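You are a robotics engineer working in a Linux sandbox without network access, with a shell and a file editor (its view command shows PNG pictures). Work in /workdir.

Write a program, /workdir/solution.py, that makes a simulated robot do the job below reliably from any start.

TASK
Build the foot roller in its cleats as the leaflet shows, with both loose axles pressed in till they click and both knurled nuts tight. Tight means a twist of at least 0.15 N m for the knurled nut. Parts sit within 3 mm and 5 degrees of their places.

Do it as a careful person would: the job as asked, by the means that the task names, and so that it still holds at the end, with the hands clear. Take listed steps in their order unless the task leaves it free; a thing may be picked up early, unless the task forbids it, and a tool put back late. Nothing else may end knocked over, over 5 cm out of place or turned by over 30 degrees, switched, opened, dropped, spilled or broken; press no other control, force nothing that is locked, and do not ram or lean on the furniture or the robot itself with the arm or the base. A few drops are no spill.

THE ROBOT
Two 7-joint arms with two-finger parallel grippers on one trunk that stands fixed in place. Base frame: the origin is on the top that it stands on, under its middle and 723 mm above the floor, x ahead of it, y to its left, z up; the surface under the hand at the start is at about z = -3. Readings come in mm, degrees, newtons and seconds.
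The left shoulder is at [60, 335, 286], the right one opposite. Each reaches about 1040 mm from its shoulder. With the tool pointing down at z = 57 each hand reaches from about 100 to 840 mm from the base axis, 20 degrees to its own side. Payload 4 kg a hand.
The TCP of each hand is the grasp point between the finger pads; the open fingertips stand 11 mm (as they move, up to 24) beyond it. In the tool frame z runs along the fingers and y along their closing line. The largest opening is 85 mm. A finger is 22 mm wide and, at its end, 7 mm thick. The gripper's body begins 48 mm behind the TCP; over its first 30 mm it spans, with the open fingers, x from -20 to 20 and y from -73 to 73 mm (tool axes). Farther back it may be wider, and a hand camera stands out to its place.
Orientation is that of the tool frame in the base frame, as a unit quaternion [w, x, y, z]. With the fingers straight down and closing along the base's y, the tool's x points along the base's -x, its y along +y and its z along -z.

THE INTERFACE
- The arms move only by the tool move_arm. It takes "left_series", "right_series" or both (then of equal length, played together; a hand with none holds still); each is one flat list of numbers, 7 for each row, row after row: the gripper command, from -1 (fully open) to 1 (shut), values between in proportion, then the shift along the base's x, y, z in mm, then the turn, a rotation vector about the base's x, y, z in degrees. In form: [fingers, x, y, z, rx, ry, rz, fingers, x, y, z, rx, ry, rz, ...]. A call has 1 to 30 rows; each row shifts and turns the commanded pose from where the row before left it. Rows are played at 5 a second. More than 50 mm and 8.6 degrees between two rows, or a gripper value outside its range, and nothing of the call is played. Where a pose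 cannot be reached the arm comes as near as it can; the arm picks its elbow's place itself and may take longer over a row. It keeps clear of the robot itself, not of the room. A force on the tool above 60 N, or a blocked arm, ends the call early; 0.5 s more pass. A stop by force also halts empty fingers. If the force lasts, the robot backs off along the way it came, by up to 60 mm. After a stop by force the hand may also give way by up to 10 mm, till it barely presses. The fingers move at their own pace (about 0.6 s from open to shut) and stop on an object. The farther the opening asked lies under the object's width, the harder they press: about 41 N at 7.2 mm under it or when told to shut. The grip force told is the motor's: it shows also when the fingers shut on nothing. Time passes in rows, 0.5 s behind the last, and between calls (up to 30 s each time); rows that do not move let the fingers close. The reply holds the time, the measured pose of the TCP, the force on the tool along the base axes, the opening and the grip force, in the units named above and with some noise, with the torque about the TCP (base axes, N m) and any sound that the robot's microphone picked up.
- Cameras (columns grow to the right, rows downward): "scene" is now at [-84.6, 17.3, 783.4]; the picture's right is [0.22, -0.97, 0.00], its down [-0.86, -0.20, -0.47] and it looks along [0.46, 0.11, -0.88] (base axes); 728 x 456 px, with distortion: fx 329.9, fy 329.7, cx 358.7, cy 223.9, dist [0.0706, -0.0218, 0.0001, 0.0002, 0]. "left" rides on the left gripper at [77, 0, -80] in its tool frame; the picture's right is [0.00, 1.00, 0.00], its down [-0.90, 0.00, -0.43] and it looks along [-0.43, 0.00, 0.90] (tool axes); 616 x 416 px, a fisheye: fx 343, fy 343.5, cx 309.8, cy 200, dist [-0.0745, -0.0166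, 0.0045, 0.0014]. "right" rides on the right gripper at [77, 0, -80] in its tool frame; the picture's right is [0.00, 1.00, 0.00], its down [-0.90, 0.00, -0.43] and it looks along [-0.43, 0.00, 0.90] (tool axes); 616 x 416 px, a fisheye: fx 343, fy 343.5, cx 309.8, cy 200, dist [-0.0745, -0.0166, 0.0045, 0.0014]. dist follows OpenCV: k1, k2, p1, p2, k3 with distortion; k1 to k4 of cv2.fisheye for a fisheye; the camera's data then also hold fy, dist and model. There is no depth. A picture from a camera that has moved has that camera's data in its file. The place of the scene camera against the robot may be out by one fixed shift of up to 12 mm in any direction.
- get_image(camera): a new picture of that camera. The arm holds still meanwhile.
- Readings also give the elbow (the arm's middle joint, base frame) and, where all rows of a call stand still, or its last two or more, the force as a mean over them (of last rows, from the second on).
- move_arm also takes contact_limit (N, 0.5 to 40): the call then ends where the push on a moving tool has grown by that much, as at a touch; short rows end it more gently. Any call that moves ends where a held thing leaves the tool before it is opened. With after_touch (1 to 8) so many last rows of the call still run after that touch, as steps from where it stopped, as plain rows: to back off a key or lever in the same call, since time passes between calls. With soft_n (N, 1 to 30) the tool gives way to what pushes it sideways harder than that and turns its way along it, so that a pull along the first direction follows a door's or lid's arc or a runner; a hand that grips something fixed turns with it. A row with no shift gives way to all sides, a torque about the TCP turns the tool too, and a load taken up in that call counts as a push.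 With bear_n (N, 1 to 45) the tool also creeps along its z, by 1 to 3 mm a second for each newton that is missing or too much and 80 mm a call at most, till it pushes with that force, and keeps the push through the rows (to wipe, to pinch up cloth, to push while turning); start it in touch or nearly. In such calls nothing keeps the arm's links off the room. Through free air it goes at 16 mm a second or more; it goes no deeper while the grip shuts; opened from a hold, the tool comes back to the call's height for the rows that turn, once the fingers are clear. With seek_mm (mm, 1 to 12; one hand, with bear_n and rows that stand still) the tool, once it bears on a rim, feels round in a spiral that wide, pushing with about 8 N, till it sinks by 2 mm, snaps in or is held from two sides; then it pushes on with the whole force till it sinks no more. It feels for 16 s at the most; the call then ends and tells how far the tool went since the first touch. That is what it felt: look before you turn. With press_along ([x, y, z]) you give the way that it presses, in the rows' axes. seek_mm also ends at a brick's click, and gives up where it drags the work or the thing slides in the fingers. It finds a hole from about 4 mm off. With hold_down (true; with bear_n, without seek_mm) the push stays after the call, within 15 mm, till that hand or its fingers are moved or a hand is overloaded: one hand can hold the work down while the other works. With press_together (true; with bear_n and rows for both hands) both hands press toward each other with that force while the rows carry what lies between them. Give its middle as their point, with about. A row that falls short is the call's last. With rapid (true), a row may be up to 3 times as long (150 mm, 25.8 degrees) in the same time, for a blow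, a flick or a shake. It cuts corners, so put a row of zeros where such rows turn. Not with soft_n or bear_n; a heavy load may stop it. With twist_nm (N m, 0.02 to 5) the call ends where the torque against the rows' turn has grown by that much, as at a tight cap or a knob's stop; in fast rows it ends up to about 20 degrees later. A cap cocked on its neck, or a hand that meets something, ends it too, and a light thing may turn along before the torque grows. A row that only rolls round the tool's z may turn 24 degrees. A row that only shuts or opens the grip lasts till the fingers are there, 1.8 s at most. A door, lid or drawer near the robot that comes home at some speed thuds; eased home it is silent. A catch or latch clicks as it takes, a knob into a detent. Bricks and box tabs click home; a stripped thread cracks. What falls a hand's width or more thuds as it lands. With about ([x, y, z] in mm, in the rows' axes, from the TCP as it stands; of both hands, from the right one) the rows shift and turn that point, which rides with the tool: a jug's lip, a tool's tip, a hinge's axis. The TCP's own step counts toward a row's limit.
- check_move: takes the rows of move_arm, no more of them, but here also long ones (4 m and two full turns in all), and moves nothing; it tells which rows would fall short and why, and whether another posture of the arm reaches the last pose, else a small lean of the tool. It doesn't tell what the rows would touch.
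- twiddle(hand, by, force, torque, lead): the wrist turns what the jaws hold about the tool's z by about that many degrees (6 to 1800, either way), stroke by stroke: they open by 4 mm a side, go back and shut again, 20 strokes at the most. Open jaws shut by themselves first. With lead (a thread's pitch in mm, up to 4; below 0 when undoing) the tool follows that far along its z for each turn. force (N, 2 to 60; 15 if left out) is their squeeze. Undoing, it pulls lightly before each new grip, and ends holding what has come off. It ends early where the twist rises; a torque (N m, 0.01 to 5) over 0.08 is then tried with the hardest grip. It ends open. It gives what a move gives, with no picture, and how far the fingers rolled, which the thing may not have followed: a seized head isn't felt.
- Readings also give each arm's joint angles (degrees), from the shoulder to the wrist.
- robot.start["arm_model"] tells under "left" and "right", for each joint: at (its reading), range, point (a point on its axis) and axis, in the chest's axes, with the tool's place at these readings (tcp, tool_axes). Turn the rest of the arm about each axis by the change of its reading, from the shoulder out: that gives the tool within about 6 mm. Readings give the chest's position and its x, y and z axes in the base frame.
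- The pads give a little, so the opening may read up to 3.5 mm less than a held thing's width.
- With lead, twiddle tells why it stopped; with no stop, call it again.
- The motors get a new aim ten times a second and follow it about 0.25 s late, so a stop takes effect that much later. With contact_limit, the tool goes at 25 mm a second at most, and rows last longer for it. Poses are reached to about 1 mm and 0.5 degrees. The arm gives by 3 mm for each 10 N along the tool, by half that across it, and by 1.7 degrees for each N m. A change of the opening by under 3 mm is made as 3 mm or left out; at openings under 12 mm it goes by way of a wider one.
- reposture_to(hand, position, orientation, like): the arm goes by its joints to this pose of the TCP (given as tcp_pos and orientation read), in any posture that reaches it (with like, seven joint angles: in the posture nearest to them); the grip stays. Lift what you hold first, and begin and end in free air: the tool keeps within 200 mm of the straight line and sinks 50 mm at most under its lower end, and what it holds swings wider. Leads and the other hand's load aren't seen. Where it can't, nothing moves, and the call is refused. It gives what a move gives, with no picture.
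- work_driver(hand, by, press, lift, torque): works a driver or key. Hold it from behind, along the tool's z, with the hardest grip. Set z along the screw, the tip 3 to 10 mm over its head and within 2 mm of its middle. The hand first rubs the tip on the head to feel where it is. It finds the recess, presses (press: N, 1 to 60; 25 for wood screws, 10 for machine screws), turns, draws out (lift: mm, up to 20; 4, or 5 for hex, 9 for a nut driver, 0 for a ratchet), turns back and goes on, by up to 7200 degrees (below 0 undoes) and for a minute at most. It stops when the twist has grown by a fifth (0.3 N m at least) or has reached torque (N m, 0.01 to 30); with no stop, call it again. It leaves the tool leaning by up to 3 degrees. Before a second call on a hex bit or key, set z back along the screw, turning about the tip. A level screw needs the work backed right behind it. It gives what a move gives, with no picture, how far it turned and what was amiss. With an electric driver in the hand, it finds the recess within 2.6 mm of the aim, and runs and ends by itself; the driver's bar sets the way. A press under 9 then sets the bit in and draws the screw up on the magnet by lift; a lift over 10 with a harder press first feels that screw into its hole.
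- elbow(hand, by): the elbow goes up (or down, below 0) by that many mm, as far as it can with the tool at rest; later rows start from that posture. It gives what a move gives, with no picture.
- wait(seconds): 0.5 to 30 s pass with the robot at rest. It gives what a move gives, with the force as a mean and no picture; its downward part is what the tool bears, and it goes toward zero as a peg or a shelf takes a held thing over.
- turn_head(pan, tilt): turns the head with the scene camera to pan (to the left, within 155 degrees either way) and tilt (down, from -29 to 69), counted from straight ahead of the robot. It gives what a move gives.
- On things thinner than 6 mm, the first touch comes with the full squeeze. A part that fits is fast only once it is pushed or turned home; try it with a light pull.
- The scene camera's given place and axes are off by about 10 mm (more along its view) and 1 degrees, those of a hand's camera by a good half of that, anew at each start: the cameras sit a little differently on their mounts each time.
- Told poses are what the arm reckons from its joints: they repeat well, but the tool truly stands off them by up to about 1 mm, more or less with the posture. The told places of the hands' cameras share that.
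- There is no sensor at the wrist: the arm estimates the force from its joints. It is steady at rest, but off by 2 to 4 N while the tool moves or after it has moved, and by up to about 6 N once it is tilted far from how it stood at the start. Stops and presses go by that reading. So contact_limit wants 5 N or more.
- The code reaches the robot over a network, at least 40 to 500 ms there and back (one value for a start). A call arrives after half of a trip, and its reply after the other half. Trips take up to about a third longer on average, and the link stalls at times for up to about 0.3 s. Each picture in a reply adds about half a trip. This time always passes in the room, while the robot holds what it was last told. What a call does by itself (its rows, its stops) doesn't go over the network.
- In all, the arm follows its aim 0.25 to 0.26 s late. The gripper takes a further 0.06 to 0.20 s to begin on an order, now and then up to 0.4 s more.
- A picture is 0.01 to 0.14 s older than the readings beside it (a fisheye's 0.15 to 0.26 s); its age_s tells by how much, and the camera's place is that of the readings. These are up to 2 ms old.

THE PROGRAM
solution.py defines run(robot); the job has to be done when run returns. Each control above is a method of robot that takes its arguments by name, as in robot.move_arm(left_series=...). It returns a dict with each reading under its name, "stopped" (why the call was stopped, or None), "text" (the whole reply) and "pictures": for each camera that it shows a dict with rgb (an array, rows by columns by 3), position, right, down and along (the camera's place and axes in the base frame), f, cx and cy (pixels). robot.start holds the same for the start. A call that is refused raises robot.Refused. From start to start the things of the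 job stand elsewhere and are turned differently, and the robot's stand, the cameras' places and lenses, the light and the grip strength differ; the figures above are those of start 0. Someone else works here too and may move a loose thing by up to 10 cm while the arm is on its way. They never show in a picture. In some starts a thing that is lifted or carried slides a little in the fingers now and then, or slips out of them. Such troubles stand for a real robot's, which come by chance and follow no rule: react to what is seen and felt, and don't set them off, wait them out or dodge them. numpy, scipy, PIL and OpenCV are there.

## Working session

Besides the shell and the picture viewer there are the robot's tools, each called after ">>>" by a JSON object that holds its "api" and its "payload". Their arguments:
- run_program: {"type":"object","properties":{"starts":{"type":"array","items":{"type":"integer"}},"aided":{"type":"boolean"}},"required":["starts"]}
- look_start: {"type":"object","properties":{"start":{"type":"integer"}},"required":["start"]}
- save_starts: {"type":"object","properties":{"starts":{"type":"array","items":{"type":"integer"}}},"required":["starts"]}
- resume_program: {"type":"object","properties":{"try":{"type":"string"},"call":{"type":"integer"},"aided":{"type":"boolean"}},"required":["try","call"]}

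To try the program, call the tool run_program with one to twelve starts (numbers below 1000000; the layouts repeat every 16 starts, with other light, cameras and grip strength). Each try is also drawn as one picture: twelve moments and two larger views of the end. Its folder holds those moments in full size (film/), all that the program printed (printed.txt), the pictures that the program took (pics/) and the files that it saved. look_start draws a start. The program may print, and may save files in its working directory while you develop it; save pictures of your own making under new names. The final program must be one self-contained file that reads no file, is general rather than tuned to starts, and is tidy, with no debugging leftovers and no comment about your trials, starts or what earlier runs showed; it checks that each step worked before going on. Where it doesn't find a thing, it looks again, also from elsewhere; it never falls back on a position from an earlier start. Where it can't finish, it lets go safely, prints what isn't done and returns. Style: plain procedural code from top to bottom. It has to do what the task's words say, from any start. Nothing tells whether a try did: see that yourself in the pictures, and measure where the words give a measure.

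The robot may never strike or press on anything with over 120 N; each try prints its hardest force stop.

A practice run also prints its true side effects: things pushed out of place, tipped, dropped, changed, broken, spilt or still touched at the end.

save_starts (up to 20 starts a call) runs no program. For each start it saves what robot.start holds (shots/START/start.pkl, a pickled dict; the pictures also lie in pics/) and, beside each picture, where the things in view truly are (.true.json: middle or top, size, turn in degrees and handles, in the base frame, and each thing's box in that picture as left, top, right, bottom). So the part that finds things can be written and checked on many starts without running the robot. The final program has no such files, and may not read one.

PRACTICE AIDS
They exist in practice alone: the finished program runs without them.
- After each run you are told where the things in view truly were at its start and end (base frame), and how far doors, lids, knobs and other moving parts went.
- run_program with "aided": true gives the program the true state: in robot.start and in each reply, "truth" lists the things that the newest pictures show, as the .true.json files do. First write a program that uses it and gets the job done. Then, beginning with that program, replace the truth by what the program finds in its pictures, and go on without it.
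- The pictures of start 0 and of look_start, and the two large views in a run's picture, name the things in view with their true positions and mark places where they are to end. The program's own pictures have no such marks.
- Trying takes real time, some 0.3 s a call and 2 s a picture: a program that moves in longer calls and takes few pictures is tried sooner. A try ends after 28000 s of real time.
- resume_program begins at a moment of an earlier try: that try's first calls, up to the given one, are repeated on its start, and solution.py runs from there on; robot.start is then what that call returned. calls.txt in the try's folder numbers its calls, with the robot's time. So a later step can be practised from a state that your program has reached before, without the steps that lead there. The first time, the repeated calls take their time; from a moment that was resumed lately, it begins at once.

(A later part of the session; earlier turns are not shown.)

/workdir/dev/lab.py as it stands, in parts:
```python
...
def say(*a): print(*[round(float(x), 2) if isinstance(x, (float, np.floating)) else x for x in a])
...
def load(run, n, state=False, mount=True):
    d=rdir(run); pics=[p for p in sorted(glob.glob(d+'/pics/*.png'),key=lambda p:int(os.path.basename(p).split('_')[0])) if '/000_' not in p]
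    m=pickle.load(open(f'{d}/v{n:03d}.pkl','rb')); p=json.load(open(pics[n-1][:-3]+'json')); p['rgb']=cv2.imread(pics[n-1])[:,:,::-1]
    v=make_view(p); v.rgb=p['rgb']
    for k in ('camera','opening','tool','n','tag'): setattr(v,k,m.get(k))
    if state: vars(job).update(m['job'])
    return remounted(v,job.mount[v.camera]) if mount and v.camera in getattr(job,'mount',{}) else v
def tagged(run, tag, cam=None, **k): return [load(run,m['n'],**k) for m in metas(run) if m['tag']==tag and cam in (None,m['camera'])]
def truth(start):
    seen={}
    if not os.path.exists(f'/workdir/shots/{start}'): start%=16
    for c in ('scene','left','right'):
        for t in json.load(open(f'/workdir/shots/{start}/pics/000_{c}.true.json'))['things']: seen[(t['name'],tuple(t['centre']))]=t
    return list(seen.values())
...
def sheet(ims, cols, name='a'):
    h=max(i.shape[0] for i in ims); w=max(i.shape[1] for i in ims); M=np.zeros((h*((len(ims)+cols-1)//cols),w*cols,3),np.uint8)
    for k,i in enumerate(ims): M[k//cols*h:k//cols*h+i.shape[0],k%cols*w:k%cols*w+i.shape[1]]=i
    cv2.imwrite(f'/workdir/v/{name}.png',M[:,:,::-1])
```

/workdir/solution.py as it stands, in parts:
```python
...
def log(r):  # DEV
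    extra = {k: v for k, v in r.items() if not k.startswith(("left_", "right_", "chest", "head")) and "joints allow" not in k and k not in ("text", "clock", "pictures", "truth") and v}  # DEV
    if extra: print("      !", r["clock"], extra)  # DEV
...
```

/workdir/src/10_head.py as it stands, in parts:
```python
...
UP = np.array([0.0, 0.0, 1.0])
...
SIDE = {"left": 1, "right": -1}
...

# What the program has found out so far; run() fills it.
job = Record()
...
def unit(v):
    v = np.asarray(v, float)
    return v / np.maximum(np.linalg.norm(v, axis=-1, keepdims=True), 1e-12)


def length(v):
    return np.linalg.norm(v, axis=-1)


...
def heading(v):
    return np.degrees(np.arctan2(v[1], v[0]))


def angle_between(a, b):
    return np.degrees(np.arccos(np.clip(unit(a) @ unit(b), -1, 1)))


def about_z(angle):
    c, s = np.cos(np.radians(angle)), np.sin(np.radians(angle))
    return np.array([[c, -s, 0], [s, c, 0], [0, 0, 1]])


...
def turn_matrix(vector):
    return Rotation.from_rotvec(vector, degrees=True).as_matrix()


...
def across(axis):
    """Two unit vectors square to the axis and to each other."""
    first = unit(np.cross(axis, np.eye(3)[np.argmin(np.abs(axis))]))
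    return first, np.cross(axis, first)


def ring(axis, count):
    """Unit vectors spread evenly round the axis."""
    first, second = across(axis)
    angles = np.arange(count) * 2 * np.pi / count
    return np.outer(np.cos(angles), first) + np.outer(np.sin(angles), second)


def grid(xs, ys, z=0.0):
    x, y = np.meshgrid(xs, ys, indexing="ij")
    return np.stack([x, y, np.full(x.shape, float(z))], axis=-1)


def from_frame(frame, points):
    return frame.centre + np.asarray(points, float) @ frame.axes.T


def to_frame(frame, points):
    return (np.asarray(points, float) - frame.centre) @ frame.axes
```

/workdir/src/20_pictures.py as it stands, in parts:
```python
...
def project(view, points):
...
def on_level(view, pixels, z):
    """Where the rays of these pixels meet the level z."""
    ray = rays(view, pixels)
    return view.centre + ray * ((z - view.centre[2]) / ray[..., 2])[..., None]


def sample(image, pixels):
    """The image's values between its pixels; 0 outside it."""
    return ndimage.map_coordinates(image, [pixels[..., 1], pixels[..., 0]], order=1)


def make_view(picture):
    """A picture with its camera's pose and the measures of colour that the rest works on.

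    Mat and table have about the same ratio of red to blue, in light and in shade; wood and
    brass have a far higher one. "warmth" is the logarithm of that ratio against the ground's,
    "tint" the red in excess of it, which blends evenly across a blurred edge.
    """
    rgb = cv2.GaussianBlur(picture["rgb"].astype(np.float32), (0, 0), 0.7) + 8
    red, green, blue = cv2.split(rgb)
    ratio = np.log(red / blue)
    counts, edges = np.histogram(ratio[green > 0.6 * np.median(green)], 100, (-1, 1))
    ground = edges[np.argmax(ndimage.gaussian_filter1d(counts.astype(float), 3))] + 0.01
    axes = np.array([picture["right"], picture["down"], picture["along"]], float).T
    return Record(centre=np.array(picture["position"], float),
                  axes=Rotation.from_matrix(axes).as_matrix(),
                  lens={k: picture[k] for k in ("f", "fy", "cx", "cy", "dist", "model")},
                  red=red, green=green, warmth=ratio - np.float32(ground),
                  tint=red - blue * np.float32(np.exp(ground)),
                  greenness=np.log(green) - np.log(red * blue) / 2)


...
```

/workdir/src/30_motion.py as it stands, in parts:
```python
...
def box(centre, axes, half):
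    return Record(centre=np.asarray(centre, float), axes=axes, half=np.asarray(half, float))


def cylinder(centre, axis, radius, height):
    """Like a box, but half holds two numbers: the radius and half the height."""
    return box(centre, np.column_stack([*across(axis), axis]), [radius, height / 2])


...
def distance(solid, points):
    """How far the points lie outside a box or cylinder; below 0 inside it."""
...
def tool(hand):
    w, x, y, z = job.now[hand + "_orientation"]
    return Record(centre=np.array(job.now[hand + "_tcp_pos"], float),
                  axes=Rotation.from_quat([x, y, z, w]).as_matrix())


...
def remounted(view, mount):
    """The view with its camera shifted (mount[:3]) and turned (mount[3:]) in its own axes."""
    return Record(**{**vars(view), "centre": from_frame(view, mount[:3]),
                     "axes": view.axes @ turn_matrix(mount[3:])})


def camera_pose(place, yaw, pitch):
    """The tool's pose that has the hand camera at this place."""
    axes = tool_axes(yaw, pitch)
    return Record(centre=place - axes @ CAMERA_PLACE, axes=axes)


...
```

View /workdir/v/a.png

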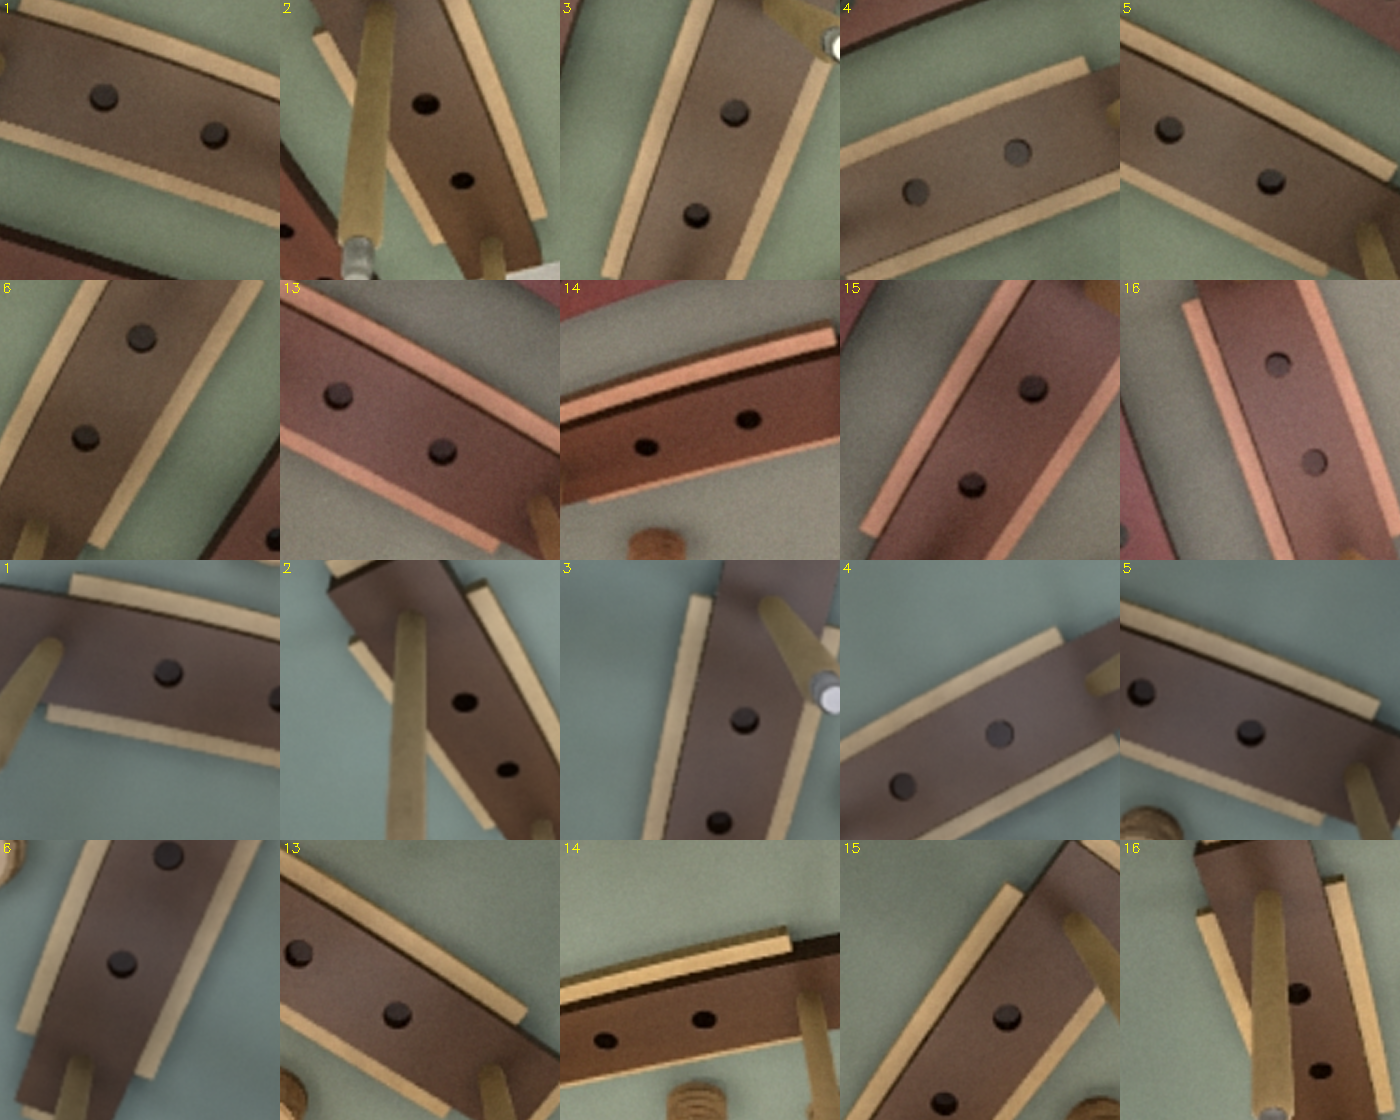

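```bash
cd /workdir; cat > src/45_calib.py <<'E'
def steepest(view, image, starts, ends):
    """On each line between two points, the pixel where the image rises fastest, and by how much."""
    first, last = project(view, starts), project(view, ends)
    shares = np.linspace(0, 1, 41)
    pixels = first[:, None] + shares[None, :, None] * (last - first)[:, None]
    spacing = np.mean(length(last - first)) / 40
    rise_per_pixel = ndimage.gaussian_filter1d(sample(image, pixels), 0.6 / spacing, axis=1, order=1,
                                               mode="nearest") / spacing
    lines, best = np.arange(len(pixels)), np.argmax(rise_per_pixel, axis=1)
    return pixels[lines, best], rise_per_pixel[lines, best]


def hole_rim(view, centre, radius):
    """The pixels round a dark hole in a level face, or None if there is no round hole."""
    spokes = ring(UP, 28)
    for reach in (3.0, 2.0):
        rim, rises = steepest(view, np.log(view.red), centre + (radius - reach) * spokes,
                              centre + (radius + reach) * spokes)
        points = on_level(view, rim, centre[2])
        centre = centre + 2 * (points - centre).mean(axis=0)
    radii = length(points - centre)
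    is_round = np.std(radii) < 0.35 and abs(np.mean(radii) - radius) < 1.3
    return rim if is_round and np.median(rises) > 0.05 else None


def base_holes(view, middle):
    """The rims of the near and the far hole of the cheek in the cleats, or None."""
    frame = Record(centre=middle, axes=job.mat.axes)
    cells = from_frame(frame, grid(np.arange(-75, 75.5), np.arange(-48, 48.5)))
    shade = np.log(sample(view.red, project(view, cells)) + 1)
    around = [ndimage.shift(shade, 9 * spoke[:2], order=0, mode="nearest") for spoke in ring(UP, 10)]
    score = np.min(around, axis=0) - ndimage.gaussian_filter(shade, 2.5)
    pair = ndimage.maximum_filter(score, 5)
    pair = np.minimum(pair[:-50], pair[50:])
    row, column = np.unravel_index(np.argmax(pair), pair.shape)
    rims = []
    for first in (row, row + 50):
        window = np.s_[max(first - 4, 0):first + 5, max(column - 4, 0):column + 5]
        rims.append(hole_rim(view, cells[window].reshape(-1, 3)[np.argmax(score[window])], 6.0))
    return None if any(rim is None for rim in rims) else rims


def fit_mount(sights, middle):
    """The camera's mount and the two holes that agree best with all sights (view, rims)."""
    def misses(p):
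        rows = [p[:3] / 6, p[3:6] / 0.6]
        for view, rims in sights:
            view = remounted(view, p[:6])
            for rim, centre in zip(rims, (p[6:8], p[8:10])):
                rows.append((length(on_level(view, rim, p[10])[:, :2] - centre) - p[11]) / 0.4)
        return np.concatenate(rows)

    view, rims = sights[0]
    near, far = (on_level(view, rim, middle[2]).mean(axis=0) for rim in rims)
    p = least_squares(misses, [0] * 6 + [*near[:2], *far[:2], middle[2], 6.0]).x
    fit = least_squares(misses, p, loss="soft_l1")
    p = fit.x
    say("mount", p[:6], "holes", p[6:], "sd", np.sqrt(np.diag(np.linalg.inv(fit.jac.T @ fit.jac)))[[0, 1, 2, 3, 4, 5, 6, 7, 10]], "rms", 0.4 * np.std(fit.fun[6:]), "pitch", length(p[8:10] - p[6:8]), "yaw", heading(p[8:10] - p[6:8]))  # DEV
    return Record(mount=p[:6], near=p[[6, 7, 10]], far=p[[8, 9, 10]], miss=0.4 * np.std(fit.fun[6:]))


E
cat > /tmp/o.py <<'E'
exec(open('dev/lab.py').read())
ims=[]
for r in ('006_start0','006_start13'):
  for h in SIDE:
    S=[(v,base_holes(v,job.c)) for v in tagged(r,'cal',h,state=True)]
    print([s[1] is not None for s in S]); S=[s for s in S if s[1]]
    f=fit_mount(S,job.c)
    print(np.array([[ (on_level(remounted(v,f.mount),rim,f.near[2]).mean(0)-c)[:2] for rim,c in zip(rims,(f.near,f.far))] for v,rims in S]).reshape(-1,4).T)
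E
python3 /tmp/o.py
```

```text
[True, True, True, True, True, True, True, True]
mount [-2.98  1.96 23.76  0.    0.26  0.29] holes [299.72 182.62 346.14 176.55  25.1    5.35] sd [1.08 0.63 4.48 0.23 0.31 0.47 0.59 0.36 0.17] rms 0.43 pitch 46.81 yaw -7.45
[[ 0.05 -0.45  0.17 -0.58 -0.08 -0.03 -0.13  0.15]
 [-0.06 -0.08  0.1  -0.13  0.15 -0.13  0.12  0.07]
 [-0.13 -0.17 -0.01 -0.19  0.16 -0.02  0.18 -0.03]
 [ 0.05 -0.28 -0.02  0.08  0.18 -0.15  0.13  0.01]]
[True, True, True, True, True, True]
mount [2.65 0.74 1.44 0.03 0.19 0.14] holes [298.51 181.64 347.21 176.01  24.68   5.8 ] sd [1.41 0.96 4.62 0.25 0.35 0.54 0.6  0.38 0.26] rms 0.39 pitch 49.02 yaw -6.6
[[-0.01 -0.41 -0.18 -0.12 -0.11  0.18]
 [-0.13  0.26 -0.14 -0.21  0.29  0.01]
 [ 0.09 -0.01 -0.11  0.08 -0.18  0.2 ]
 [-0.13  0.32 -0.15 -0.25  0.24  0.07]]
[True, True, True, False, True, True, True]
mount [ -0.14 -38.59 261.13   0.35  -1.4    0.02] holes [335.29 269.58 334.38 268.55  37.62   2.86] sd [0.06 0.46 1.79 0.74 0.24 0.6  0.39 0.45 0.78] rms 0.2 pitch 1.38 yaw -131.64
[[ 2.41 -1.26  2.89  2.62 -1.25  2.92]
 [-1.45 -2.54 -0.52 -0.35 -2.56 -0.77]
 [ 2.47  2.62  2.91  2.71  2.59  3.  ]
 [-0.46 -1.36  0.46  0.64 -1.34  0.23]]
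[True, True, True, True, True, True]
mount [-4.71 -1.77  6.82  0.01  0.04 -0.34] holes [286.3  250.76 334.27 253.69  28.21   5.59] sd [1.26 0.85 4.9  0.24 0.35 0.58 0.99 0.6  0.3 ] rms 0.39 pitch 48.06 yaw 3.49
[[ 0.02 -0.38 -0.01 -0.11  0.07  0.05]
 [-0.04 -0.21  0.02 -0.14  0.03  0.14]
 [ 0.12 -0.38  0.03  0.04 -0.07 -0.03]
 [-0.01  0.13  0.02 -0.09  0.05 -0.08]]
```

```bash
cd /workdir; cat > /tmp/o.py <<'E'
exec(open('dev/lab.py').read())
v0=load('006_start0',1,state=True); Ac=v0.tool.axes.T@v0.axes
def sim(design):
    V=[]
    for yaw,pitch,back,side,h in design:
        place=about_z(yaw)@[-back,side,h]; t=camera_pose(place,yaw,pitch); V.append(Record(centre=place,axes=t.axes@Ac,lens=v0.lens,t=t))
    def f(p): return np.concatenate([p[:3]/5,p[3:6]/0.6]+[project(remounted(v,p[:6]),[[p[6]-25,p[7],p[10]],[p[8]+25,p[9],p[10]]]).ravel()/0.25 for v in V])
    J=np.array([(f(e*1e-3)-f(e*0))/1e-3 for e in np.eye(11)]).T; C=np.linalg.inv(J.T@J)
    print(np.sqrt(np.diag(C)),'\n  ',[tuple(int(x) for x in project(v,[0,0,0]))+(int(v.t.centre[2]),) for v in V])
sim([(140,0,77,0,260),(50,0,77,0,260),(-50,0,77,0,260),(-140,0,77,0,260),(90,25,190,0,220),(-90,25,190,0,220)])
sim([(135,0,40,130,255),(135,0,40,-130,255),(45,0,200,0,255),(0,25,180,0,230),(0,-20,100,0,280),(-45,0,40,130,255),(-45,0,40,-130,255),(-135,0,130,0,255)])
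sim([(120,0,30,140,255),(120,0,30,-140,255),(60,25,110,100,230),(0,0,220,0,255),(0,-25,100,0,290),(-60,25,110,-100,230),(-120,0,30,140,255),(-120,0,30,-140,255)])
sim([(90,0,30,150,255),(90,25,110,-130,230),(90,-20,130,0,280),(0,0,30,150,255),(0,0,30,-150,255),(-90,-20,130,0,280),(-90,25,110,130,230),(-90,0,30,-150,255)])
sim([(90,0,30,150,255),(90,25,110,-130,230),(90,-20,130,0,280),(-90,-20,130,0,280),(-90,25,110,130,230),(-90,0,30,-150,255)])
E
python3 /tmp/o.py
```

```text
[1.46 2.22 4.78 0.47 0.33 0.51 0.46 0.27 0.46 0.27 0.57] 
   [(310, 146, 180), (310, 146, 180), (310, 146, 180), (310, 146, 180), (310, 142, 180), (310, 142, 180)]
[0.66 0.52 0.29 0.1  0.12 0.03 0.08 0.08 0.09 0.09 0.33] 
   [(151, 110, 175), (468, 110, 175), (309, 275, 175), (310, 125, 190), (309, 284, 178), (151, 110, 175), (468, 110, 175), (310, 209, 175)]
[0.53 0.48 0.2  0.08 0.1  0.04 0.09 0.09 0.11 0.09 0.3 ] 
   [(140, 99, 175), (479, 100, 175), (181, 61, 190), (309, 291, 175), (309, 310, 184), (439, 61, 190), (140, 99, 175), (479, 100, 175)]
[0.44 0.53 0.21 0.09 0.08 0.03 0.09 0.09 0.08 0.09 0.32] 
   [(131, 101, 175), (471, 66, 190), (309, 315, 178), (131, 101, 175), (488, 101, 175), (309, 315, 178), (148, 66, 190), (488, 101, 175)]
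[0.5  0.63 0.21 0.1  0.09 0.03 0.1  0.1  0.1  0.1  0.36] 
   [(131, 101, 175), (471, 66, 190), (309, 315, 178), (309, 315, 178), (148, 66, 190), (488, 101, 175)]
```

```bash
cd /workdir; python3 - <<'E'
s=open('src/45_calib.py').read()
a=s.index('def hole_rim'); 
s=s[:a]+'''def hole_middle(view, centre, radius):
    """The pixel in the middle of a dark hole in a level face, or None if there is no round hole."""
    spokes = ring(UP, 28)
    for reach in (3.0, 2.0, 2.0):
        rim, rises = steepest(view, view.red, centre + (radius - reach) * spokes,
                              centre + (radius + reach) * spokes)
        points = on_level(view, rim, centre[2])
        centre = centre + 2 * (points - centre).mean(axis=0)
    radii = length(points - centre)
    is_round = np.std(radii) < 0.4 and abs(np.mean(radii) - radius) < 1.2
    if is_round and np.percentile(rises, 10) > 1.5 and in_sight(view, rim).all():
        return project(view, centre)
    return None


def base_holes(view, middle):
    """The pixels of the near and the far hole of the cheek in the cleats, or None."""
    frame = Record(centre=middle, axes=job.mat.axes)
    cells = from_frame(frame, grid(np.arange(-75, 75.5), np.arange(-48, 48.5)))
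    shade = np.log(sample(view.red, project(view, cells)) + 1)
    around = [ndimage.shift(shade, 9 * spoke[:2], order=0, mode="nearest") for spoke in ring(UP, 10)]
    score = np.min(around, axis=0) - ndimage.gaussian_filter(shade, 2.5)
    pair = ndimage.maximum_filter(score, 5)
    pair = np.minimum(pair[:-50], pair[50:])
    row, column = np.unravel_index(np.argmax(pair), pair.shape)
    pixels = []
    for first in (row, row + 50):
        window = np.s_[max(first - 4, 0):first + 5, max(column - 4, 0):column + 5]
        pixels.append(hole_middle(view, cells[window].reshape(-1, 3)[np.argmax(score[window])], 5.9))
    return None if any(pixel is None for pixel in pixels) else np.array(pixels)


def fit_mount(sights, middle):
    """The camera's mount and the two holes that agree best with all sights (view, pixels)."""
    def misses(p):
        holes = p[[[6, 7, 10], [8, 9, 10]]]
        rows = [(project(remounted(view, p[:6]), holes) - pixels).ravel() for view, pixels in sights]
        return np.concatenate([p[:3] / 6, p[3:6] / 0.6, np.concatenate(rows) / 0.3])

    fit = least_squares(misses, [0] * 6 + [*middle[:2], *middle])
    fit = least_squares(misses, fit.x, loss="cauchy", f_scale=2)
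    p = fit.x
    say("mount", p[:6], "holes", p[6:], "worst", 0.3 * np.abs(fit.fun[6:]).reshape(-1, 4).max(axis=1), "pitch", length(p[8:10] - p[6:8]), "yaw", heading(p[8:10] - p[6:8]))  # DEV
    return Record(mount=p[:6], near=p[[6, 7, 10]], far=p[[8, 9, 10]],
                  misses=0.3 * np.abs(fit.fun[6:]).reshape(-1, 4).max(axis=1),
                  doubt=np.sqrt(np.diag(np.linalg.inv(fit.jac.T @ fit.jac)))[:3].max())


'''
open('src/45_calib.py','w').write(s)
s=open('src/20_pictures.py').read()
s=s.replace('''def make_view(picture):''','''def in_sight(view, pixels):
    """Which pixels of a hand camera's picture show the room, not the fingers or the lens's rim."""
    column, row = pixels[..., 0] - view.lens["cx"], pixels[..., 1] - view.lens["cy"]
    column, row = np.abs(column) / view.lens["f"], row / view.lens["fy"]
    height, width = view.red.shape
    inside = (pixels > 3).all(axis=-1) & (pixels < [width - 4, height - 12]).all(axis=-1)
    return inside & (np.hypot(column, row) < 0.93) & ((row < 0.11) | (column < view.opening / 300))


def make_view(picture):''')
open('src/20_pictures.py','w').write(s)
E
cat > src/50_parts.py <<'E'
# ------------------------------------------------------------------ finding the parts

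def make_part(kind, centre, axis=UP):
    """A part of this job's size. Its axis runs along its bore; a cheek's along its length."""
    size = np.array(SIZES[kind]) * job.scale
    part = (box(centre, about_z(heading(axis)), size / 2) if kind == "cheek"
            else cylinder(centre, unit(axis), size[0] / 2, size[1]))
    part.kind, part.failures = kind, 0
    return part


def outline(view, solid):
    """Points round the solid's outline as the view has it, and the way out from each."""
    if len(solid.half) == 2:
        local = np.vstack([solid.half[0] * ring(UP, 30) + end * solid.half[1] * UP for end in (-1, 1)])
    else:
        local = solid.half * [(x, y, z) for x in (-1, 1) for y in (-1, 1) for z in (-1, 1)]
    corners = from_frame(solid, local)
    sight, toward = unit(solid.centre - view.centre), corners - view.centre
    flat = toward @ np.column_stack(across(sight)) / (toward @ sight)[:, None]
    loop = corners[cv2.convexHull(flat.astype(np.float32), returnPoints=False).ravel()]
    sides = np.roll(loop, -1, axis=0) - loop
    ends = np.cumsum(length(sides))
    at = np.arange(0.5, ends[-1], np.sqrt(ends[-1]) / 4.5)
    side = np.searchsorted(ends, at)
    points = loop[side] + sides[side] - unit(sides[side]) * (ends[side] - at)[:, None]
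    out = unit(np.cross(sides[side], points - view.centre))
    return points, out * np.sign(np.sum(out * (points - solid.centre), axis=1))[:, None]


def bore_rims(view, part):
    """Points round the mouths of the part's bores that face the view, and the way in from each."""
    normal = part.axes[:, 2] * np.sign(part.axes[:, 2] @ (view.centre - part.centre))
    places = ROW * job.scale if part.kind == "cheek" else [0.0]
    spokes = np.tile(ring(normal, 20), (len(places), 1))
    mouths = part.centre + part.half[-1] * normal + np.outer(np.repeat(places, 20), part.axes[:, 0])
    points = mouths + BORES[part.kind] / 2 * job.scale * spokes
    inward = unit(np.cross(np.cross(normal, spokes), points - view.centre))
    facing = unit(view.centre - mouths) @ normal > 0.5
    return points[facing], (inward * -np.sign(np.sum(inward * spokes, axis=1))[:, None])[facing]


def edges(view, points, ways, reach, onto_ground):
    """How far along each way the wood or brass ends; NaN where no such edge is seen."""
    steps = np.arange(-reach - 3, reach + 3, 0.25)
    pixels = project(view, points[:, None] + steps[:, None] * ways[:, None])
    per_pixel = 1 / np.mean(length(pixels[:, 1] - pixels[:, 0]))
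    fall = -ndimage.gaussian_filter1d(sample(view.tint, pixels), 0.7 * per_pixel, axis=1, order=1)
    fall *= per_pixel * (np.abs(steps) <= reach) * in_sight(view, pixels)
    if onto_ground:
        warmth = sample(view.warmth, pixels)
        inner, outer = (np.roll(warmth, int(round(by * per_pixel)), axis=1) for by in (2, -2.5))
        fall *= (inner > outer + 0.12) & (outer < 0.1 + 0.12 * inner)
    offsets = np.where(fall.max(axis=1) > 1.5, steps[np.argmax(fall, axis=1)], np.nan)
    return offsets, in_sight(view, pixels[:, len(steps) // 2])


def fit_part(part, views, reaches=(5, 3, 2, 2), play=(20, 20, 20, 30, 30, 30)):
    """The part moved onto its edges in the views, by about play (shift, turn) at the most.

    The result's "match" is the share of its edges in sight that the pictures bear out.
    """
    fitted = Record(**vars(part))
    give = np.array([*play[:3], *np.radians(play[3:]), 0.5])
    total = np.zeros(7)
    fitted.match = 0.0
    for reach in reaches:
        rows, offsets = [], []
        for view in views:
            traces = [(*outline(view, fitted), True)]
            if part.kind in BORES and reach <= 3:
                traces.append((*bore_rims(view, fitted), False))
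            for points, ways, onto_ground in traces:
                if len(points):
                    found, seen = edges(view, points, ways, reach, onto_ground)
                    offsets.append(found[seen])
                    rows.append(np.column_stack([ways, np.cross(points - fitted.centre, ways),
                                                 np.ones(len(ways))])[seen])
        rows, offsets = np.vstack(rows), np.concatenate(offsets)
        expected, found = len(offsets), ~np.isnan(offsets)
        if found.sum() < 12:
            fitted.match = 0.0
            break
        rows, offsets, step = rows[found], offsets[found], np.zeros(7)
        for tolerance in reach * np.array([1, 0.5, 0.3]):
            weighted = rows.T / (1 + ((offsets - rows @ step) / tolerance) ** 2)
            step = np.linalg.solve(weighted @ rows + np.diag(give**-2), weighted @ offsets - total / give**2)
        total[:6] += step[:6]
        fitted.centre = fitted.centre + step[:3]
        fitted.axes = turn_matrix(np.degrees(step[3:6])) @ fitted.axes
        fitted.match = np.sum(np.abs(offsets - rows @ step) < 0.7) / expected * (abs(step[6]) < 1.2)
        fitted.grow = step[6]  # DEV
    return fitted


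def ground_level(points):
    """The height of the table, the mat or the cheek in the cleats under the points."""
    level = np.full(np.shape(points)[:-1], job.table)
    for solid, top in ((job.mat, job.mat.centre[2]), (job.base, job.base.centre[2] + job.base.half[2])):
        level[(np.abs(to_frame(solid, points)[..., :2]) < solid.half[:2]).all(axis=-1)] = top
    return level


def occupied(views, cells):
    """Which cells look like wood or brass in nearly all the views that show them."""
    seen, warm = np.zeros((2, *cells.shape[:-1]))
    for view in views:
        pixels = project(view, cells)
        shown = in_sight(view, pixels) & (unit(view.centre - cells)[..., 2] > 0.6)
        seen += shown
        warm[shown] += sample(view.warmth, pixels[shown]) > 0.16
    return (warm >= 2) & (warm > 0.79 * seen) & (distance(job.leaflet, cells) > 0)


def views_of(views, point, count=5):
    """The nearest views that show the point with some room round it."""
    near = point + 22 * ring(UP, 6)
    showing = [view for view in views if in_sight(view, project(view, near)).all()]
    return sorted(showing, key=lambda view: length(view.centre - point))[:count]


def hue(views, point):
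    """How yellow (above 0) or red the thing at the point is, against the bare table."""
    hues = []
    for view in views:
        spokes = ring(unit(point - view.centre), 12)
        own = project(view, point + np.vstack([5 * spokes, 9 * spokes]))
        near = point + np.vstack([radius * ring(UP, 16) for radius in (35, 50)])
        bare = sample(view.warmth, project(view, near)) < 0.15
        if bare.any():
            ground = sample(view.greenness, project(view, near)) - 0.12 * (ground_level(near) > job.table)
            hues.append(np.median((sample(view.greenness, own) - np.median(ground[bare]))
                                  / np.maximum(sample(view.warmth, own), 0.2)))
    return np.median(hues) if hues else 0.0


def round_part_at(views, point):
    """The roller or nut that best explains the views at this place, however it lies."""
    views = views_of(views, point)
    if len(views) < 2:
        return None
    tried = []
    axes = [UP, *unit(UP + ring(UP, 4)), *ring(UP, 8)[:4]]
    for kind in ["fluted"] if hue(views, point) < 0 else ["grooved", "nut"]:
        for axis in axes:
            part = make_part(kind, point, axis)
            part.centre = point + UP * (part.half[1] - 7)
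            tried.append(fit_part(part, views, (8, 6, 5, 4, 3, 2)))
            if tried[-1].match > 0.8:
                return tried[-1]
    return max(tried, key=lambda part: part.match)


E
python3 - <<'E'
s=open('/workdir/src/10_head.py').read()
s=s.replace('''# What the program has''','''# The kit's proportions. The real sizes are these times job.scale, which is measured.
SIZES = {"fluted": (34.6, 27), "grooved": (34.6, 36), "nut": (24, 19), "axle": (12, 137),
         "cheek": (216, 48, 16)}
BORES = {"fluted": 15.5, "grooved": 15.5, "cheek": 13.5}
ROW = np.array([-1.5, -0.5, 0.5, 1.5]) * 52  # the axles' places along a cheek

# What the program has''')
open('/workdir/src/10_head.py','w').write(s)
E
cat > /tmp/o.py <<'E'
exec(open('dev/lab.py').read())
ims=[];maps=[]
for r,st in (('006_start0',0),('006_start13',13)):
  F={}
  for h in SIDE:
    S=[(v,base_holes(v,job.c)) for v in tagged(r,'cal',h,state=True)+tagged(r,'survey',h)]
    print([int(s[1] is not None) for s in S]); S=[s for s in S if s[1] is not None]
    F[h]=f=fit_mount(S,job.c); print(f.doubt)
  job.mount={h:F[h].mount for h in F}; V=tagged(r,'survey'); T=truth(st)
  job.scale=[t for t in T if t['name'][0]=='d'][0]['size'][0]/216
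  job.base=make_part('cheek',(f.near+f.far)/2-UP*8*job.scale,f.far-f.near); job.mat.centre[2]=f.near[2]-16*job.scale; job.table=job.mat.centre[2]-14*job.scale
  cells=from_frame(job.mat,grid(np.arange(-330,330,2.),np.arange(-620,620,2.))); cells[...,2]=ground_level(cells)+7
  t=time.time(); oc=occupied(V,cells); print(time.time()-t); maps.append(np.dstack([oc*255]*3).astype(np.uint8))
  d=ndimage.gaussian_filter(ndimage.distance_transform_edt(ndimage.binary_fill_holes(oc)&(distance(job.base,cells)>14))*2,1)
  for c in cells[(d==ndimage.maximum_filter(d,11))&(d>6)]:
    t=time.time(); p=round_part_at(V,c)
    if p is None: print('none',c); continue
    tt=min(T,key=lambda t:length(p.centre-t['centre']))
    say(p.kind,hue(views_of(V,c),c),p.centre,'m',p.match,p.grow,'tilt',angle_between(np.abs(p.axes[:,2]),UP),'|',tt['name'][0],p.centre-tt['centre'],tt['tilt'],len(views_of(V,c)),time.time()-t)
sheet(maps,2)
E
python3 /tmp/o.py
```

```text
[1, 1, 1, 1, 1, 1, 1, 1, 1, 1, 1, 0, 0, 1]
mount [-5.06  2.63  7.85 -0.48  0.81 -0.41] holes [297.73 181.49 347.22 175.79  25.13] worst [0.17 0.11 0.18 0.26 0.24 0.22 0.09 0.23 0.29 0.21 0.07 0.12] pitch 49.83 yaw -6.58
0.6441255726453553
[1, 1, 1, 1, 1, 1, 1, 1, 1, 0, 0, 0]
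mount [ 3.53  1.66 -3.43  0.07  0.04  0.01] holes [297.91 181.44 347.52 175.74  24.81] worst [0.17 0.27 0.21 0.13 0.32 0.16 0.06 0.13 0.09] pitch 49.94 yaw -6.55
0.7377011348224324
0.2875552177429199
grooved 0.15 [182.85  52.82  26.16] m 0.65 0.4 tilt 1.16 | g [-0.15 -0.18 -0.84] 0 5 0.53
fluted -0.15 [244.24 571.77  14.68] m 0.64 -0.53 tilt 30.19 | f [ 0.24 -0.23 -1.32] 28 5 0.3
grooved 0.14 [ 183.55 -305.94   14.92] m 0.73 -0.72 tilt 89.83 | g [1.55 0.06 1.92] 90 4 0.41
grooved 0.17 [ 197.84 -120.14   26.37] m 0.61 0.63 tilt 3.73 | g [-0.16 -0.14 -0.63] 0 5 0.51
fluted -0.28 [252.73 287.05  16.61] m 0.23 0.96 tilt 25.91 | d [-81.27   8.05  -1.39] 0 5 0.28
fluted -0.28 [253.27 289.13  22.2 ] m 0.27 1.16 tilt 49.56 | d [-80.73  10.13   4.2 ] 0 5 0.28
fluted -0.29 [254.02 288.35  14.92] m 0.25 1.18 tilt 26.03 | d [-79.98   9.35  -3.08] 0 5 0.28
fluted -0.3 [253.69 288.31  15.29] m 0.26 1.17 tilt 27.68 | d [-80.31   9.31  -2.71] 0 5 0.27
fluted -0.31 [264.96 282.59  26.22] m 0.18 0.51 tilt 34.72 | d [-69.04   3.59   8.22] 0 5 0.28
fluted -0.31 [262.54 288.05  14.24] m 0.21 1.1 tilt 9.93 | d [-71.46   9.05  -3.76] 0 5 0.26
fluted -0.31 [264.33 282.81  25.89] m 0.19 0.52 tilt 32.07 | d [-69.67   3.81   7.89] 0 5 0.26
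fluted -0.31 [265.63 293.06  21.23] m 0.2 0.05 tilt 85.23 | d [-68.37  14.06   3.23] 0 5 0.26
fluted -0.32 [264.5  285.43  15.22] m 0.23 0.79 tilt 18.1 | d [-69.5    6.43  -2.78] 0 5 0.26
fluted -0.32 [262.86 286.34  14.22] m 0.24 1.04 tilt 8.5 | d [-71.14   7.34  -3.78] 0 5 0.26
fluted -0.33 [265.31 285.55  16.16] m 0.19 0.66 tilt 16.43 | d [-68.69   6.55  -1.84] 0 5 0.27
fluted -0.33 [279.98 291.83  19.84] m 0.22 -0.04 tilt 89.57 | d [-54.02  12.83   1.84] 0 5 0.27
fluted -0.32 [280.33 291.67  18.78] m 0.22 0.2 tilt 87.76 | d [-53.67  12.67   0.78] 0 5 0.27
fluted -0.33 [282.22 291.27  19.58] m 0.19 0.5 tilt 83.36 | d [-51.78  12.27   1.58] 0 5 0.27
fluted -0.34 [281.74 291.65  19.53] m 0.21 0.09 tilt 82.8 | d [-52.26  12.65   1.53] 0 5 0.27
fluted -0.34 [281.92 291.93  18.12] m 0.22 0.27 tilt 83.35 | d [-52.08  12.93   0.12] 0 5 0.28
grooved 0.19 [256.73  98.67  26.49] m 0.63 0.58 tilt 0.63 | g [ 0.73 -0.33 -0.51] 0 5 0.52
fluted -0.33 [283.   284.61  18.84] m 0.15 1.19 tilt 88.02 | d [-51.     5.61   0.84] 0 5 0.27
fluted -0.34 [281.46 291.79  19.73] m 0.19 0.14 tilt 85.44 | d [-52.54  12.79   1.73] 0 5 0.26
fluted -0.35 [283.45 288.24  23.41] m 0.15 0.46 tilt 64.4 | d [-50.55   9.24   5.41] 0 5 0.26
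fluted -0.34 [279.41 291.81  19.9 ] m 0.2 0.05 tilt 88.51 | d [-54.59  12.81   1.9 ] 0 5 0.26
fluted -0.35 [283.63 288.99  22.63] m 0.16 0.66 tilt 63.92 | d [-50.37   9.99   4.63] 0 5 0.27
fluted -0.35 [283.02 291.57  19.75] m 0.17 0.02 tilt 87.32 | d [-50.98  12.57   1.75] 0 5 0.26
fluted -0.18 [307.41 573.15   8.7 ] m 0.6 -0.67 tilt 1.49 | f [ 0.41  0.15 -0.3 ] 0 5 0.27
fluted -0.35 [283.82 287.8   23.59] m 0.14 0.61 tilt 63.56 | d [-50.18   8.8    5.59] 0 5 0.25
fluted -0.33 [283.87 289.21  22.94] m 0.16 0.67 tilt 64.65 | d [-50.13  10.21   4.94] 0 5 0.25
fluted -0.35 [283.91 284.61  17.4 ] m 0.14 1.18 tilt 68.28 | d [-50.09   5.61  -0.6 ] 0 5 0.25
fluted -0.34 [284.16 288.53  22.72] m 0.15 0.78 tilt 62.27 | d [-49.84   9.53   4.72] 0 5 0.25
fluted -0.17 [299.25 437.17  21.84] m 0.55 -0.32 tilt 1.03 | f [ 0.25  0.17 -1.16] 0 5 0.26
fluted -0.35 [283.   281.31  21.51] m 0.14 0.71 tilt 64.92 | d [-51.     2.31   3.51] 0 5 0.25
fluted -0.34 [284.52 288.26  23.58] m 0.18 0.76 tilt 60.97 | d [-49.48   9.26   5.58] 0 5 0.25
fluted -0.35 [284.74 280.65  20.51] m 0.14 0.24 tilt 64.48 | d [-49.26   1.65   2.51] 0 5 0.25
fluted -0.35 [284.02 284.79  18.85] m 0.15 1.17 tilt 88.17 | d [-49.98   5.79   0.85] 0 5 0.26
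fluted -0.35 [284.79 279.31  22.59] m 0.16 0.29 tilt 64.36 | d [-49.21   0.31   4.59] 0 5 0.27
fluted -0.36 [284.37 284.75  19.17] m 0.17 1.19 tilt 85.0 | d [-49.63   5.75   1.17] 0 5 0.27
fluted -0.35 [288.76 276.82  20.17] m 0.17 -0.25 tilt 83.04 | d [-45.24  -2.18   2.17] 0 5 0.26
fluted -0.35 [283.66 286.76  18.32] m 0.15 0.85 tilt 80.3 | d [-50.34   7.76   0.32] 0 5 0.26
fluted -0.35 [288.64 276.87  20.1 ] m 0.18 -0.16 tilt 81.51 | d [-45.36  -2.13   2.1 ] 0 5 0.25
fluted -0.34 [284.89 288.67  24.44] m 0.16 0.55 tilt 59.8 | d [-49.11   9.67   6.44] 0 5 0.26
fluted -0.34 [299.65 280.28  16.69] m 0.19 0.46 tilt 43.56 | d [-34.35   1.28  -1.31] 0 5 0.26
fluted -0.33 [283.78 286.76  19.56] m 0.13 0.57 tilt 85.71 | d [-50.22   7.76   1.56] 0 5 0.27
fluted -0.33 [285.59 277.79  19.57] m 0.17 0.13 tilt 74.87 | d [-48.41  -1.21   1.57] 0 5 0.27
fluted -0.34 [299.89 281.55  16.76] m 0.16 0.7 tilt 42.15 | d [-34.11   2.55  -1.24] 0 5 0.27
fluted -0.35 [288.83 277.41  19.13] m 0.19 0.39 tilt 85.62 | d [-45.17  -1.59   1.13] 0 5 0.27
fluted -0.33 [300.32 280.96  16.27] m 0.18 0.85 tilt 44.0 | d [-33.68   1.96  -1.73] 0 5 0.27
fluted -0.35 [300.73 279.91  16.84] m 0.21 0.77 tilt 43.2 | d [-33.27   0.91  -1.16] 0 5 0.28
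fluted -0.33 [300.8  281.08  16.64] m 0.2 0.85 tilt 42.53 | d [-33.2    2.08  -1.36] 0 5 0.27
grooved 0.17 [280.15 -30.77  27.12] m 0.59 0.47 tilt 0.36 | g [0.15 0.23 0.12] 0 5 0.51
fluted -0.2 [362.28 349.94  22.25] m 0.53 -0.38 tilt 1.19 | f [ 0.28 -0.06 -0.75] 0 5 0.26
fluted -0.19 [386.59 491.09  22.73] m 0.54 -0.53 tilt 1.05 | f [ 0.59  0.09 -0.27] 0 5 0.26
fluted -0.36 [378.93 269.29  21.21] m 0.15 0.53 tilt 81.23 | d [44.93 -9.71  3.21] 0 5 0.26
fluted -0.38 [381.72 278.32  27.74] m 0.17 0.53 tilt 76.51 | d [47.72 -0.68  9.74] 0 5 0.26
fluted -0.32 [403.22 266.71  24.59] m 0.2 1.15 tilt 42.87 | d [ 69.22 -12.29   6.59] 0 5 0.26
grooved 0.13 [ 354.26 -307.39   21.58] m 0.74 -0.28 tilt 27.05 | g [1.26 0.61 1.58] 27 5 0.5
nut 0.24 [450.56 549.51   3.89] m 0.84 0.64 tilt 1.37 | f [-58.44  41.51 -19.11] 0 5 0.3
nut 0.15 [ 417.95 -165.93   19.71] m 0.37 0.88 tilt 45.11 | w [ -8.05 -71.93 -56.29] 0 5 0.5
nut 0.15 [425.8  -93.47  21.47] m 0.41 1.1 tilt 67.06 | w [ -0.2    0.53 -54.53] 0 5 0.49
fluted -0.19 [471.79 366.48  22.38] m 0.55 -0.41 tilt 2.25 | f [-0.21 -0.52 -0.62] 0 5 0.27
fluted -0.16 [509.51 512.23  18.04] m 0.59 0.21 tilt 24.03 | f [ 0.51  4.23 -4.96] 0 4 0.22
nut 0.24 [ 482.28 -268.18    9.77] m 0.79 0.38 tilt 87.1 | g [129.28  39.82 -10.23] 27 4 0.4
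fluted -0.19 [562.23 360.53  12.87] m 0.75 -0.45 tilt 87.38 | f [ 0.23 -0.47 -0.13] 90 5 0.27
[1, 1, 1, 0, 1, 1, 1, 1, 1, 1, 0, 0, 1]
mount [-1.39 -2.58 -6.95  0.05 -0.   -0.03] holes [283.61 250.06 334.07 253.06  28.52] worst [0.25 0.38 0.15 0.2  0.15 0.09 0.06 0.21 0.19 0.08] pitch 50.56 yaw 3.4
0.708730759539817
[1, 1, 1, 1, 1, 1, 1, 1, 1, 0, 0, 0]
mount [-3.67 -0.81 -6.88 -0.23 -0.24 -0.31] holes [283.65 249.99 334.1  252.95  28.65] worst [0.08 0.17 0.17 0.16 0.09 0.11 0.06 0.14 0.07] pitch 50.54 yaw 3.36
0.9470265757506574
0.2771108150482178
grooved 0.13 [169.8   47.62  17.29] m 0.56 -0.01 tilt 2.43 | g [-0.2   0.62  0.29] 0 5 0.5
nut 0.24 [160.1  626.95  14.3 ] m 0.78 0.52 tilt 40.69 | f [-96.9   -7.05  -4.7 ] 29 3 0.31
grooved 0.18 [225.5  -29.21  30.69] m 0.66 0.35 tilt 1.32 | g [ 0.5  -0.21 -0.31] 0 5 0.49
grooved 0.18 [ 246.42 -147.25   30.65] m 0.62 0.39 tilt 1.28 | g [ 0.42 -0.25 -0.35] 0 5 0.5
fluted -0.06 [244.12 437.43  25.91] m 0.57 -0.49 tilt 2.11 | f [ 0.12  0.43 -0.09] 0 5 0.26
fluted -0.04 [256.66 634.33  19.39] m 0.65 -0.64 tilt 30.74 | f [-0.34  0.33  0.39] 29 5 0.26
grooved 0.2 [313.29 177.96  30.09] m 0.66 0.56 tilt 0.91 | g [ 0.29 -0.04 -0.91] 0 5 0.49
fluted -0.07 [315.78 424.72  25.87] m 0.57 -0.47 tilt 0.49 | f [-0.22 -0.28 -0.13] 0 5 0.26
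grooved 0.19 [355.94  67.45  30.63] m 0.65 0.47 tilt 0.61 | g [-0.06  0.45 -0.37] 0 5 0.48
fluted -0.07 [325.22 658.83  16.62] m 0.71 -0.73 tilt 89.65 | f [-0.78 -0.17  0.62] 90 5 0.25
fluted -0.06 [367.77 564.64  22.91] m 0.26 0.85 tilt 44.75 | d [-12.23  82.64   1.91] 0 5 0.25
grooved 0.19 [391.94 151.61  30.39] m 0.69 0.47 tilt 0.43 | g [-0.06 -0.39 -0.61] 0 5 0.47
fluted -0.09 [372.85 528.54  41.27] m 0.18 0.68 tilt 76.58 | d [-7.15 46.54 20.27] 0 5 0.25
fluted -0.08 [377.39 500.7   18.01] m 0.23 0.88 tilt 23.5 | d [-2.61 18.7  -2.99] 0 5 0.26
fluted -0.1 [380.05 481.11  37.88] m 0.15 0.55 tilt 65.22 | d [ 0.05 -0.89 16.88] 0 5 0.27
fluted -0.1 [381.31 481.59  41.12] m 0.19 0.81 tilt 75.41 | d [ 1.31 -0.41 20.12] 0 5 0.27
fluted -0.08 [383.14 451.05  34.75] m 0.19 0.95 tilt 63.18 | d [  3.14 -30.95  13.75] 0 5 0.27
fluted -0.09 [386.97 431.89  32.42] m 0.2 1.12 tilt 68.98 | d [  6.97 -50.11  11.42] 0 5 0.26
fluted -0.08 [392.66 435.86  38.18] m 0.24 1.08 tilt 68.07 | d [ 12.66 -46.14  17.18] 0 5 0.26
fluted -0.08 [395.21 415.59  30.57] m 0.19 1.11 tilt 50.12 | d [ 15.21 -66.41   9.57] 0 5 0.26
fluted -0.08 [392.77 413.16  43.18] m 0.21 0.82 tilt 87.06 | d [ 12.77 -68.84  22.18] 0 5 0.26
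fluted -0.06 [413.59 645.49  11.48] m 0.5 -0.48 tilt 4.26 | f [-0.41  0.49 -1.52] 0 5 0.27
nut 0.24 [465.47 -75.65  20.75] m 0.35 0.97 tilt 54.25 | w [  5.47 -73.65 -59.25] 0 5 0.48
grooved 0.26 [460.2   -2.42  28.33] m 0.0 -1.81 tilt 1.73 | w [  0.2   -0.42 -51.67] 0 5 0.49
fluted -0.07 [463.81 462.13  25.71] m 0.53 -0.38 tilt 4.28 | f [-0.19  0.13 -0.29] 0 5 0.28
fluted -0.06 [470.3  588.17  27.01] m 0.59 -0.72 tilt 0.88 | f [0.3  0.17 1.01] 0 5 0.27
nut 0.26 [527.64 -84.61   9.38] m 0.79 0.25 tilt 3.21 | w [ 67.64 -82.61 -70.62] 0 5 0.5
fluted -0.04 [494.38 528.66  18.96] m 0.55 -0.56 tilt 26.34 | f [-0.62  0.66 -0.04] 27 4 0.22
fluted -0.02 [567.36  45.47   6.93] m 0.19 -0.54 tilt 3.79 | w [107.36  47.47 -73.07] 0 5 0.26
fluted -0.02 [565.15  62.68  13.06] m 0.22 -0.22 tilt 71.41 | w [105.15  64.68 -66.94] 0 5 0.27
fluted -0.02 [565.65  63.61  13.93] m 0.22 -0.17 tilt 77.47 | w [105.65  65.61 -66.07] 0 5 0.27
fluted -0.02 [565.73  69.4   12.1 ] m 0.22 -0.06 tilt 4.67 | w [105.73  71.4  -67.9 ] 0 5 0.27
fluted -0.03 [566.39  66.36  11.71] m 0.21 0.25 tilt 72.9 | w [106.39  68.36 -68.29] 0 5 0.27
fluted -0.03 [556.15  72.02   8.24] m 0.24 -0.18 tilt 63.08 | w [ 96.15  74.02 -71.76] 0 5 0.27
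fluted -0.02 [566.89  69.7   15.26] m 0.17 0.61 tilt 81.35 | w [106.89  71.7  -64.74] 0 5 0.28
fluted -0.03 [561.84  79.37  14.78] m 0.2 -0.49 tilt 49.91 | w [101.84  81.37 -65.22] 0 5 0.28
fluted -0.05 [561.76  81.55  15.88] m 0.22 -0.63 tilt 42.4 | w [101.76  83.55 -64.12] 0 5 0.27
fluted -0.05 [563.5   83.39  11.62] m 0.22 -0.63 tilt 6.39 | w [103.5   85.39 -68.38] 0 5 0.26
fluted -0.05 [562.28  85.34   9.28] m 0.22 -0.78 tilt 6.58 | w [102.28  87.34 -70.72] 0 5 0.26
fluted -0.04 [563.79  83.6   14.9 ] m 0.23 -0.17 tilt 83.56 | w [103.79  85.6  -65.1 ] 0 5 0.26
fluted -0.03 [563.35  86.41  13.06] m 0.23 -0.08 tilt 88.97 | w [103.35  88.41 -66.94] 0 5 0.25
fluted -0.04 [565.12  88.1   12.02] m 0.23 0.17 tilt 70.33 | w [105.12  90.1  -67.98] 0 5 0.25
fluted -0.04 [562.68  93.1   11.05] m 0.22 -0.72 tilt 3.91 | w [102.68  95.1  -68.95] 0 5 0.25
fluted -0.04 [561.77  95.11  11.17] m 0.25 -0.75 tilt 6.28 | w [101.77  97.11 -68.83] 0 5 0.25
fluted -0.04 [563.6   91.71  12.61] m 0.24 -0.23 tilt 86.04 | w [103.6   93.71 -67.39] 0 5 0.25
fluted -0.04 [564.49  91.92  13.11] m 0.24 -0.12 tilt 82.3 | w [104.49  93.92 -66.89] 0 5 0.26
fluted -0.05 [561.65 101.29   8.44] m 0.25 -0.74 tilt 5.63 | w [101.65 103.29 -71.56] 0 5 0.25
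fluted -0.05 [561.56 102.3    8.34] m 0.26 -0.8 tilt 6.23 | w [101.56 104.3  -71.66] 0 5 0.25
fluted -0.05 [563.06 104.7    9.28] m 0.22 -0.38 tilt 3.9 | w [103.06 106.7  -70.72] 0 5 0.26
fluted -0.04 [562.59 105.34   8.69] m 0.23 -0.66 tilt 3.97 | w [102.59 107.34 -71.31] 0 5 0.25
fluted -0.04 [563.16 103.66  10.47] m 0.22 -0.04 tilt 87.71 | w [103.16 105.66 -69.53] 0 5 0.25
fluted -0.04 [562.01 110.98   7.94] m 0.24 -0.72 tilt 8.17 | w [102.01 112.98 -72.06] 0 5 0.25
```

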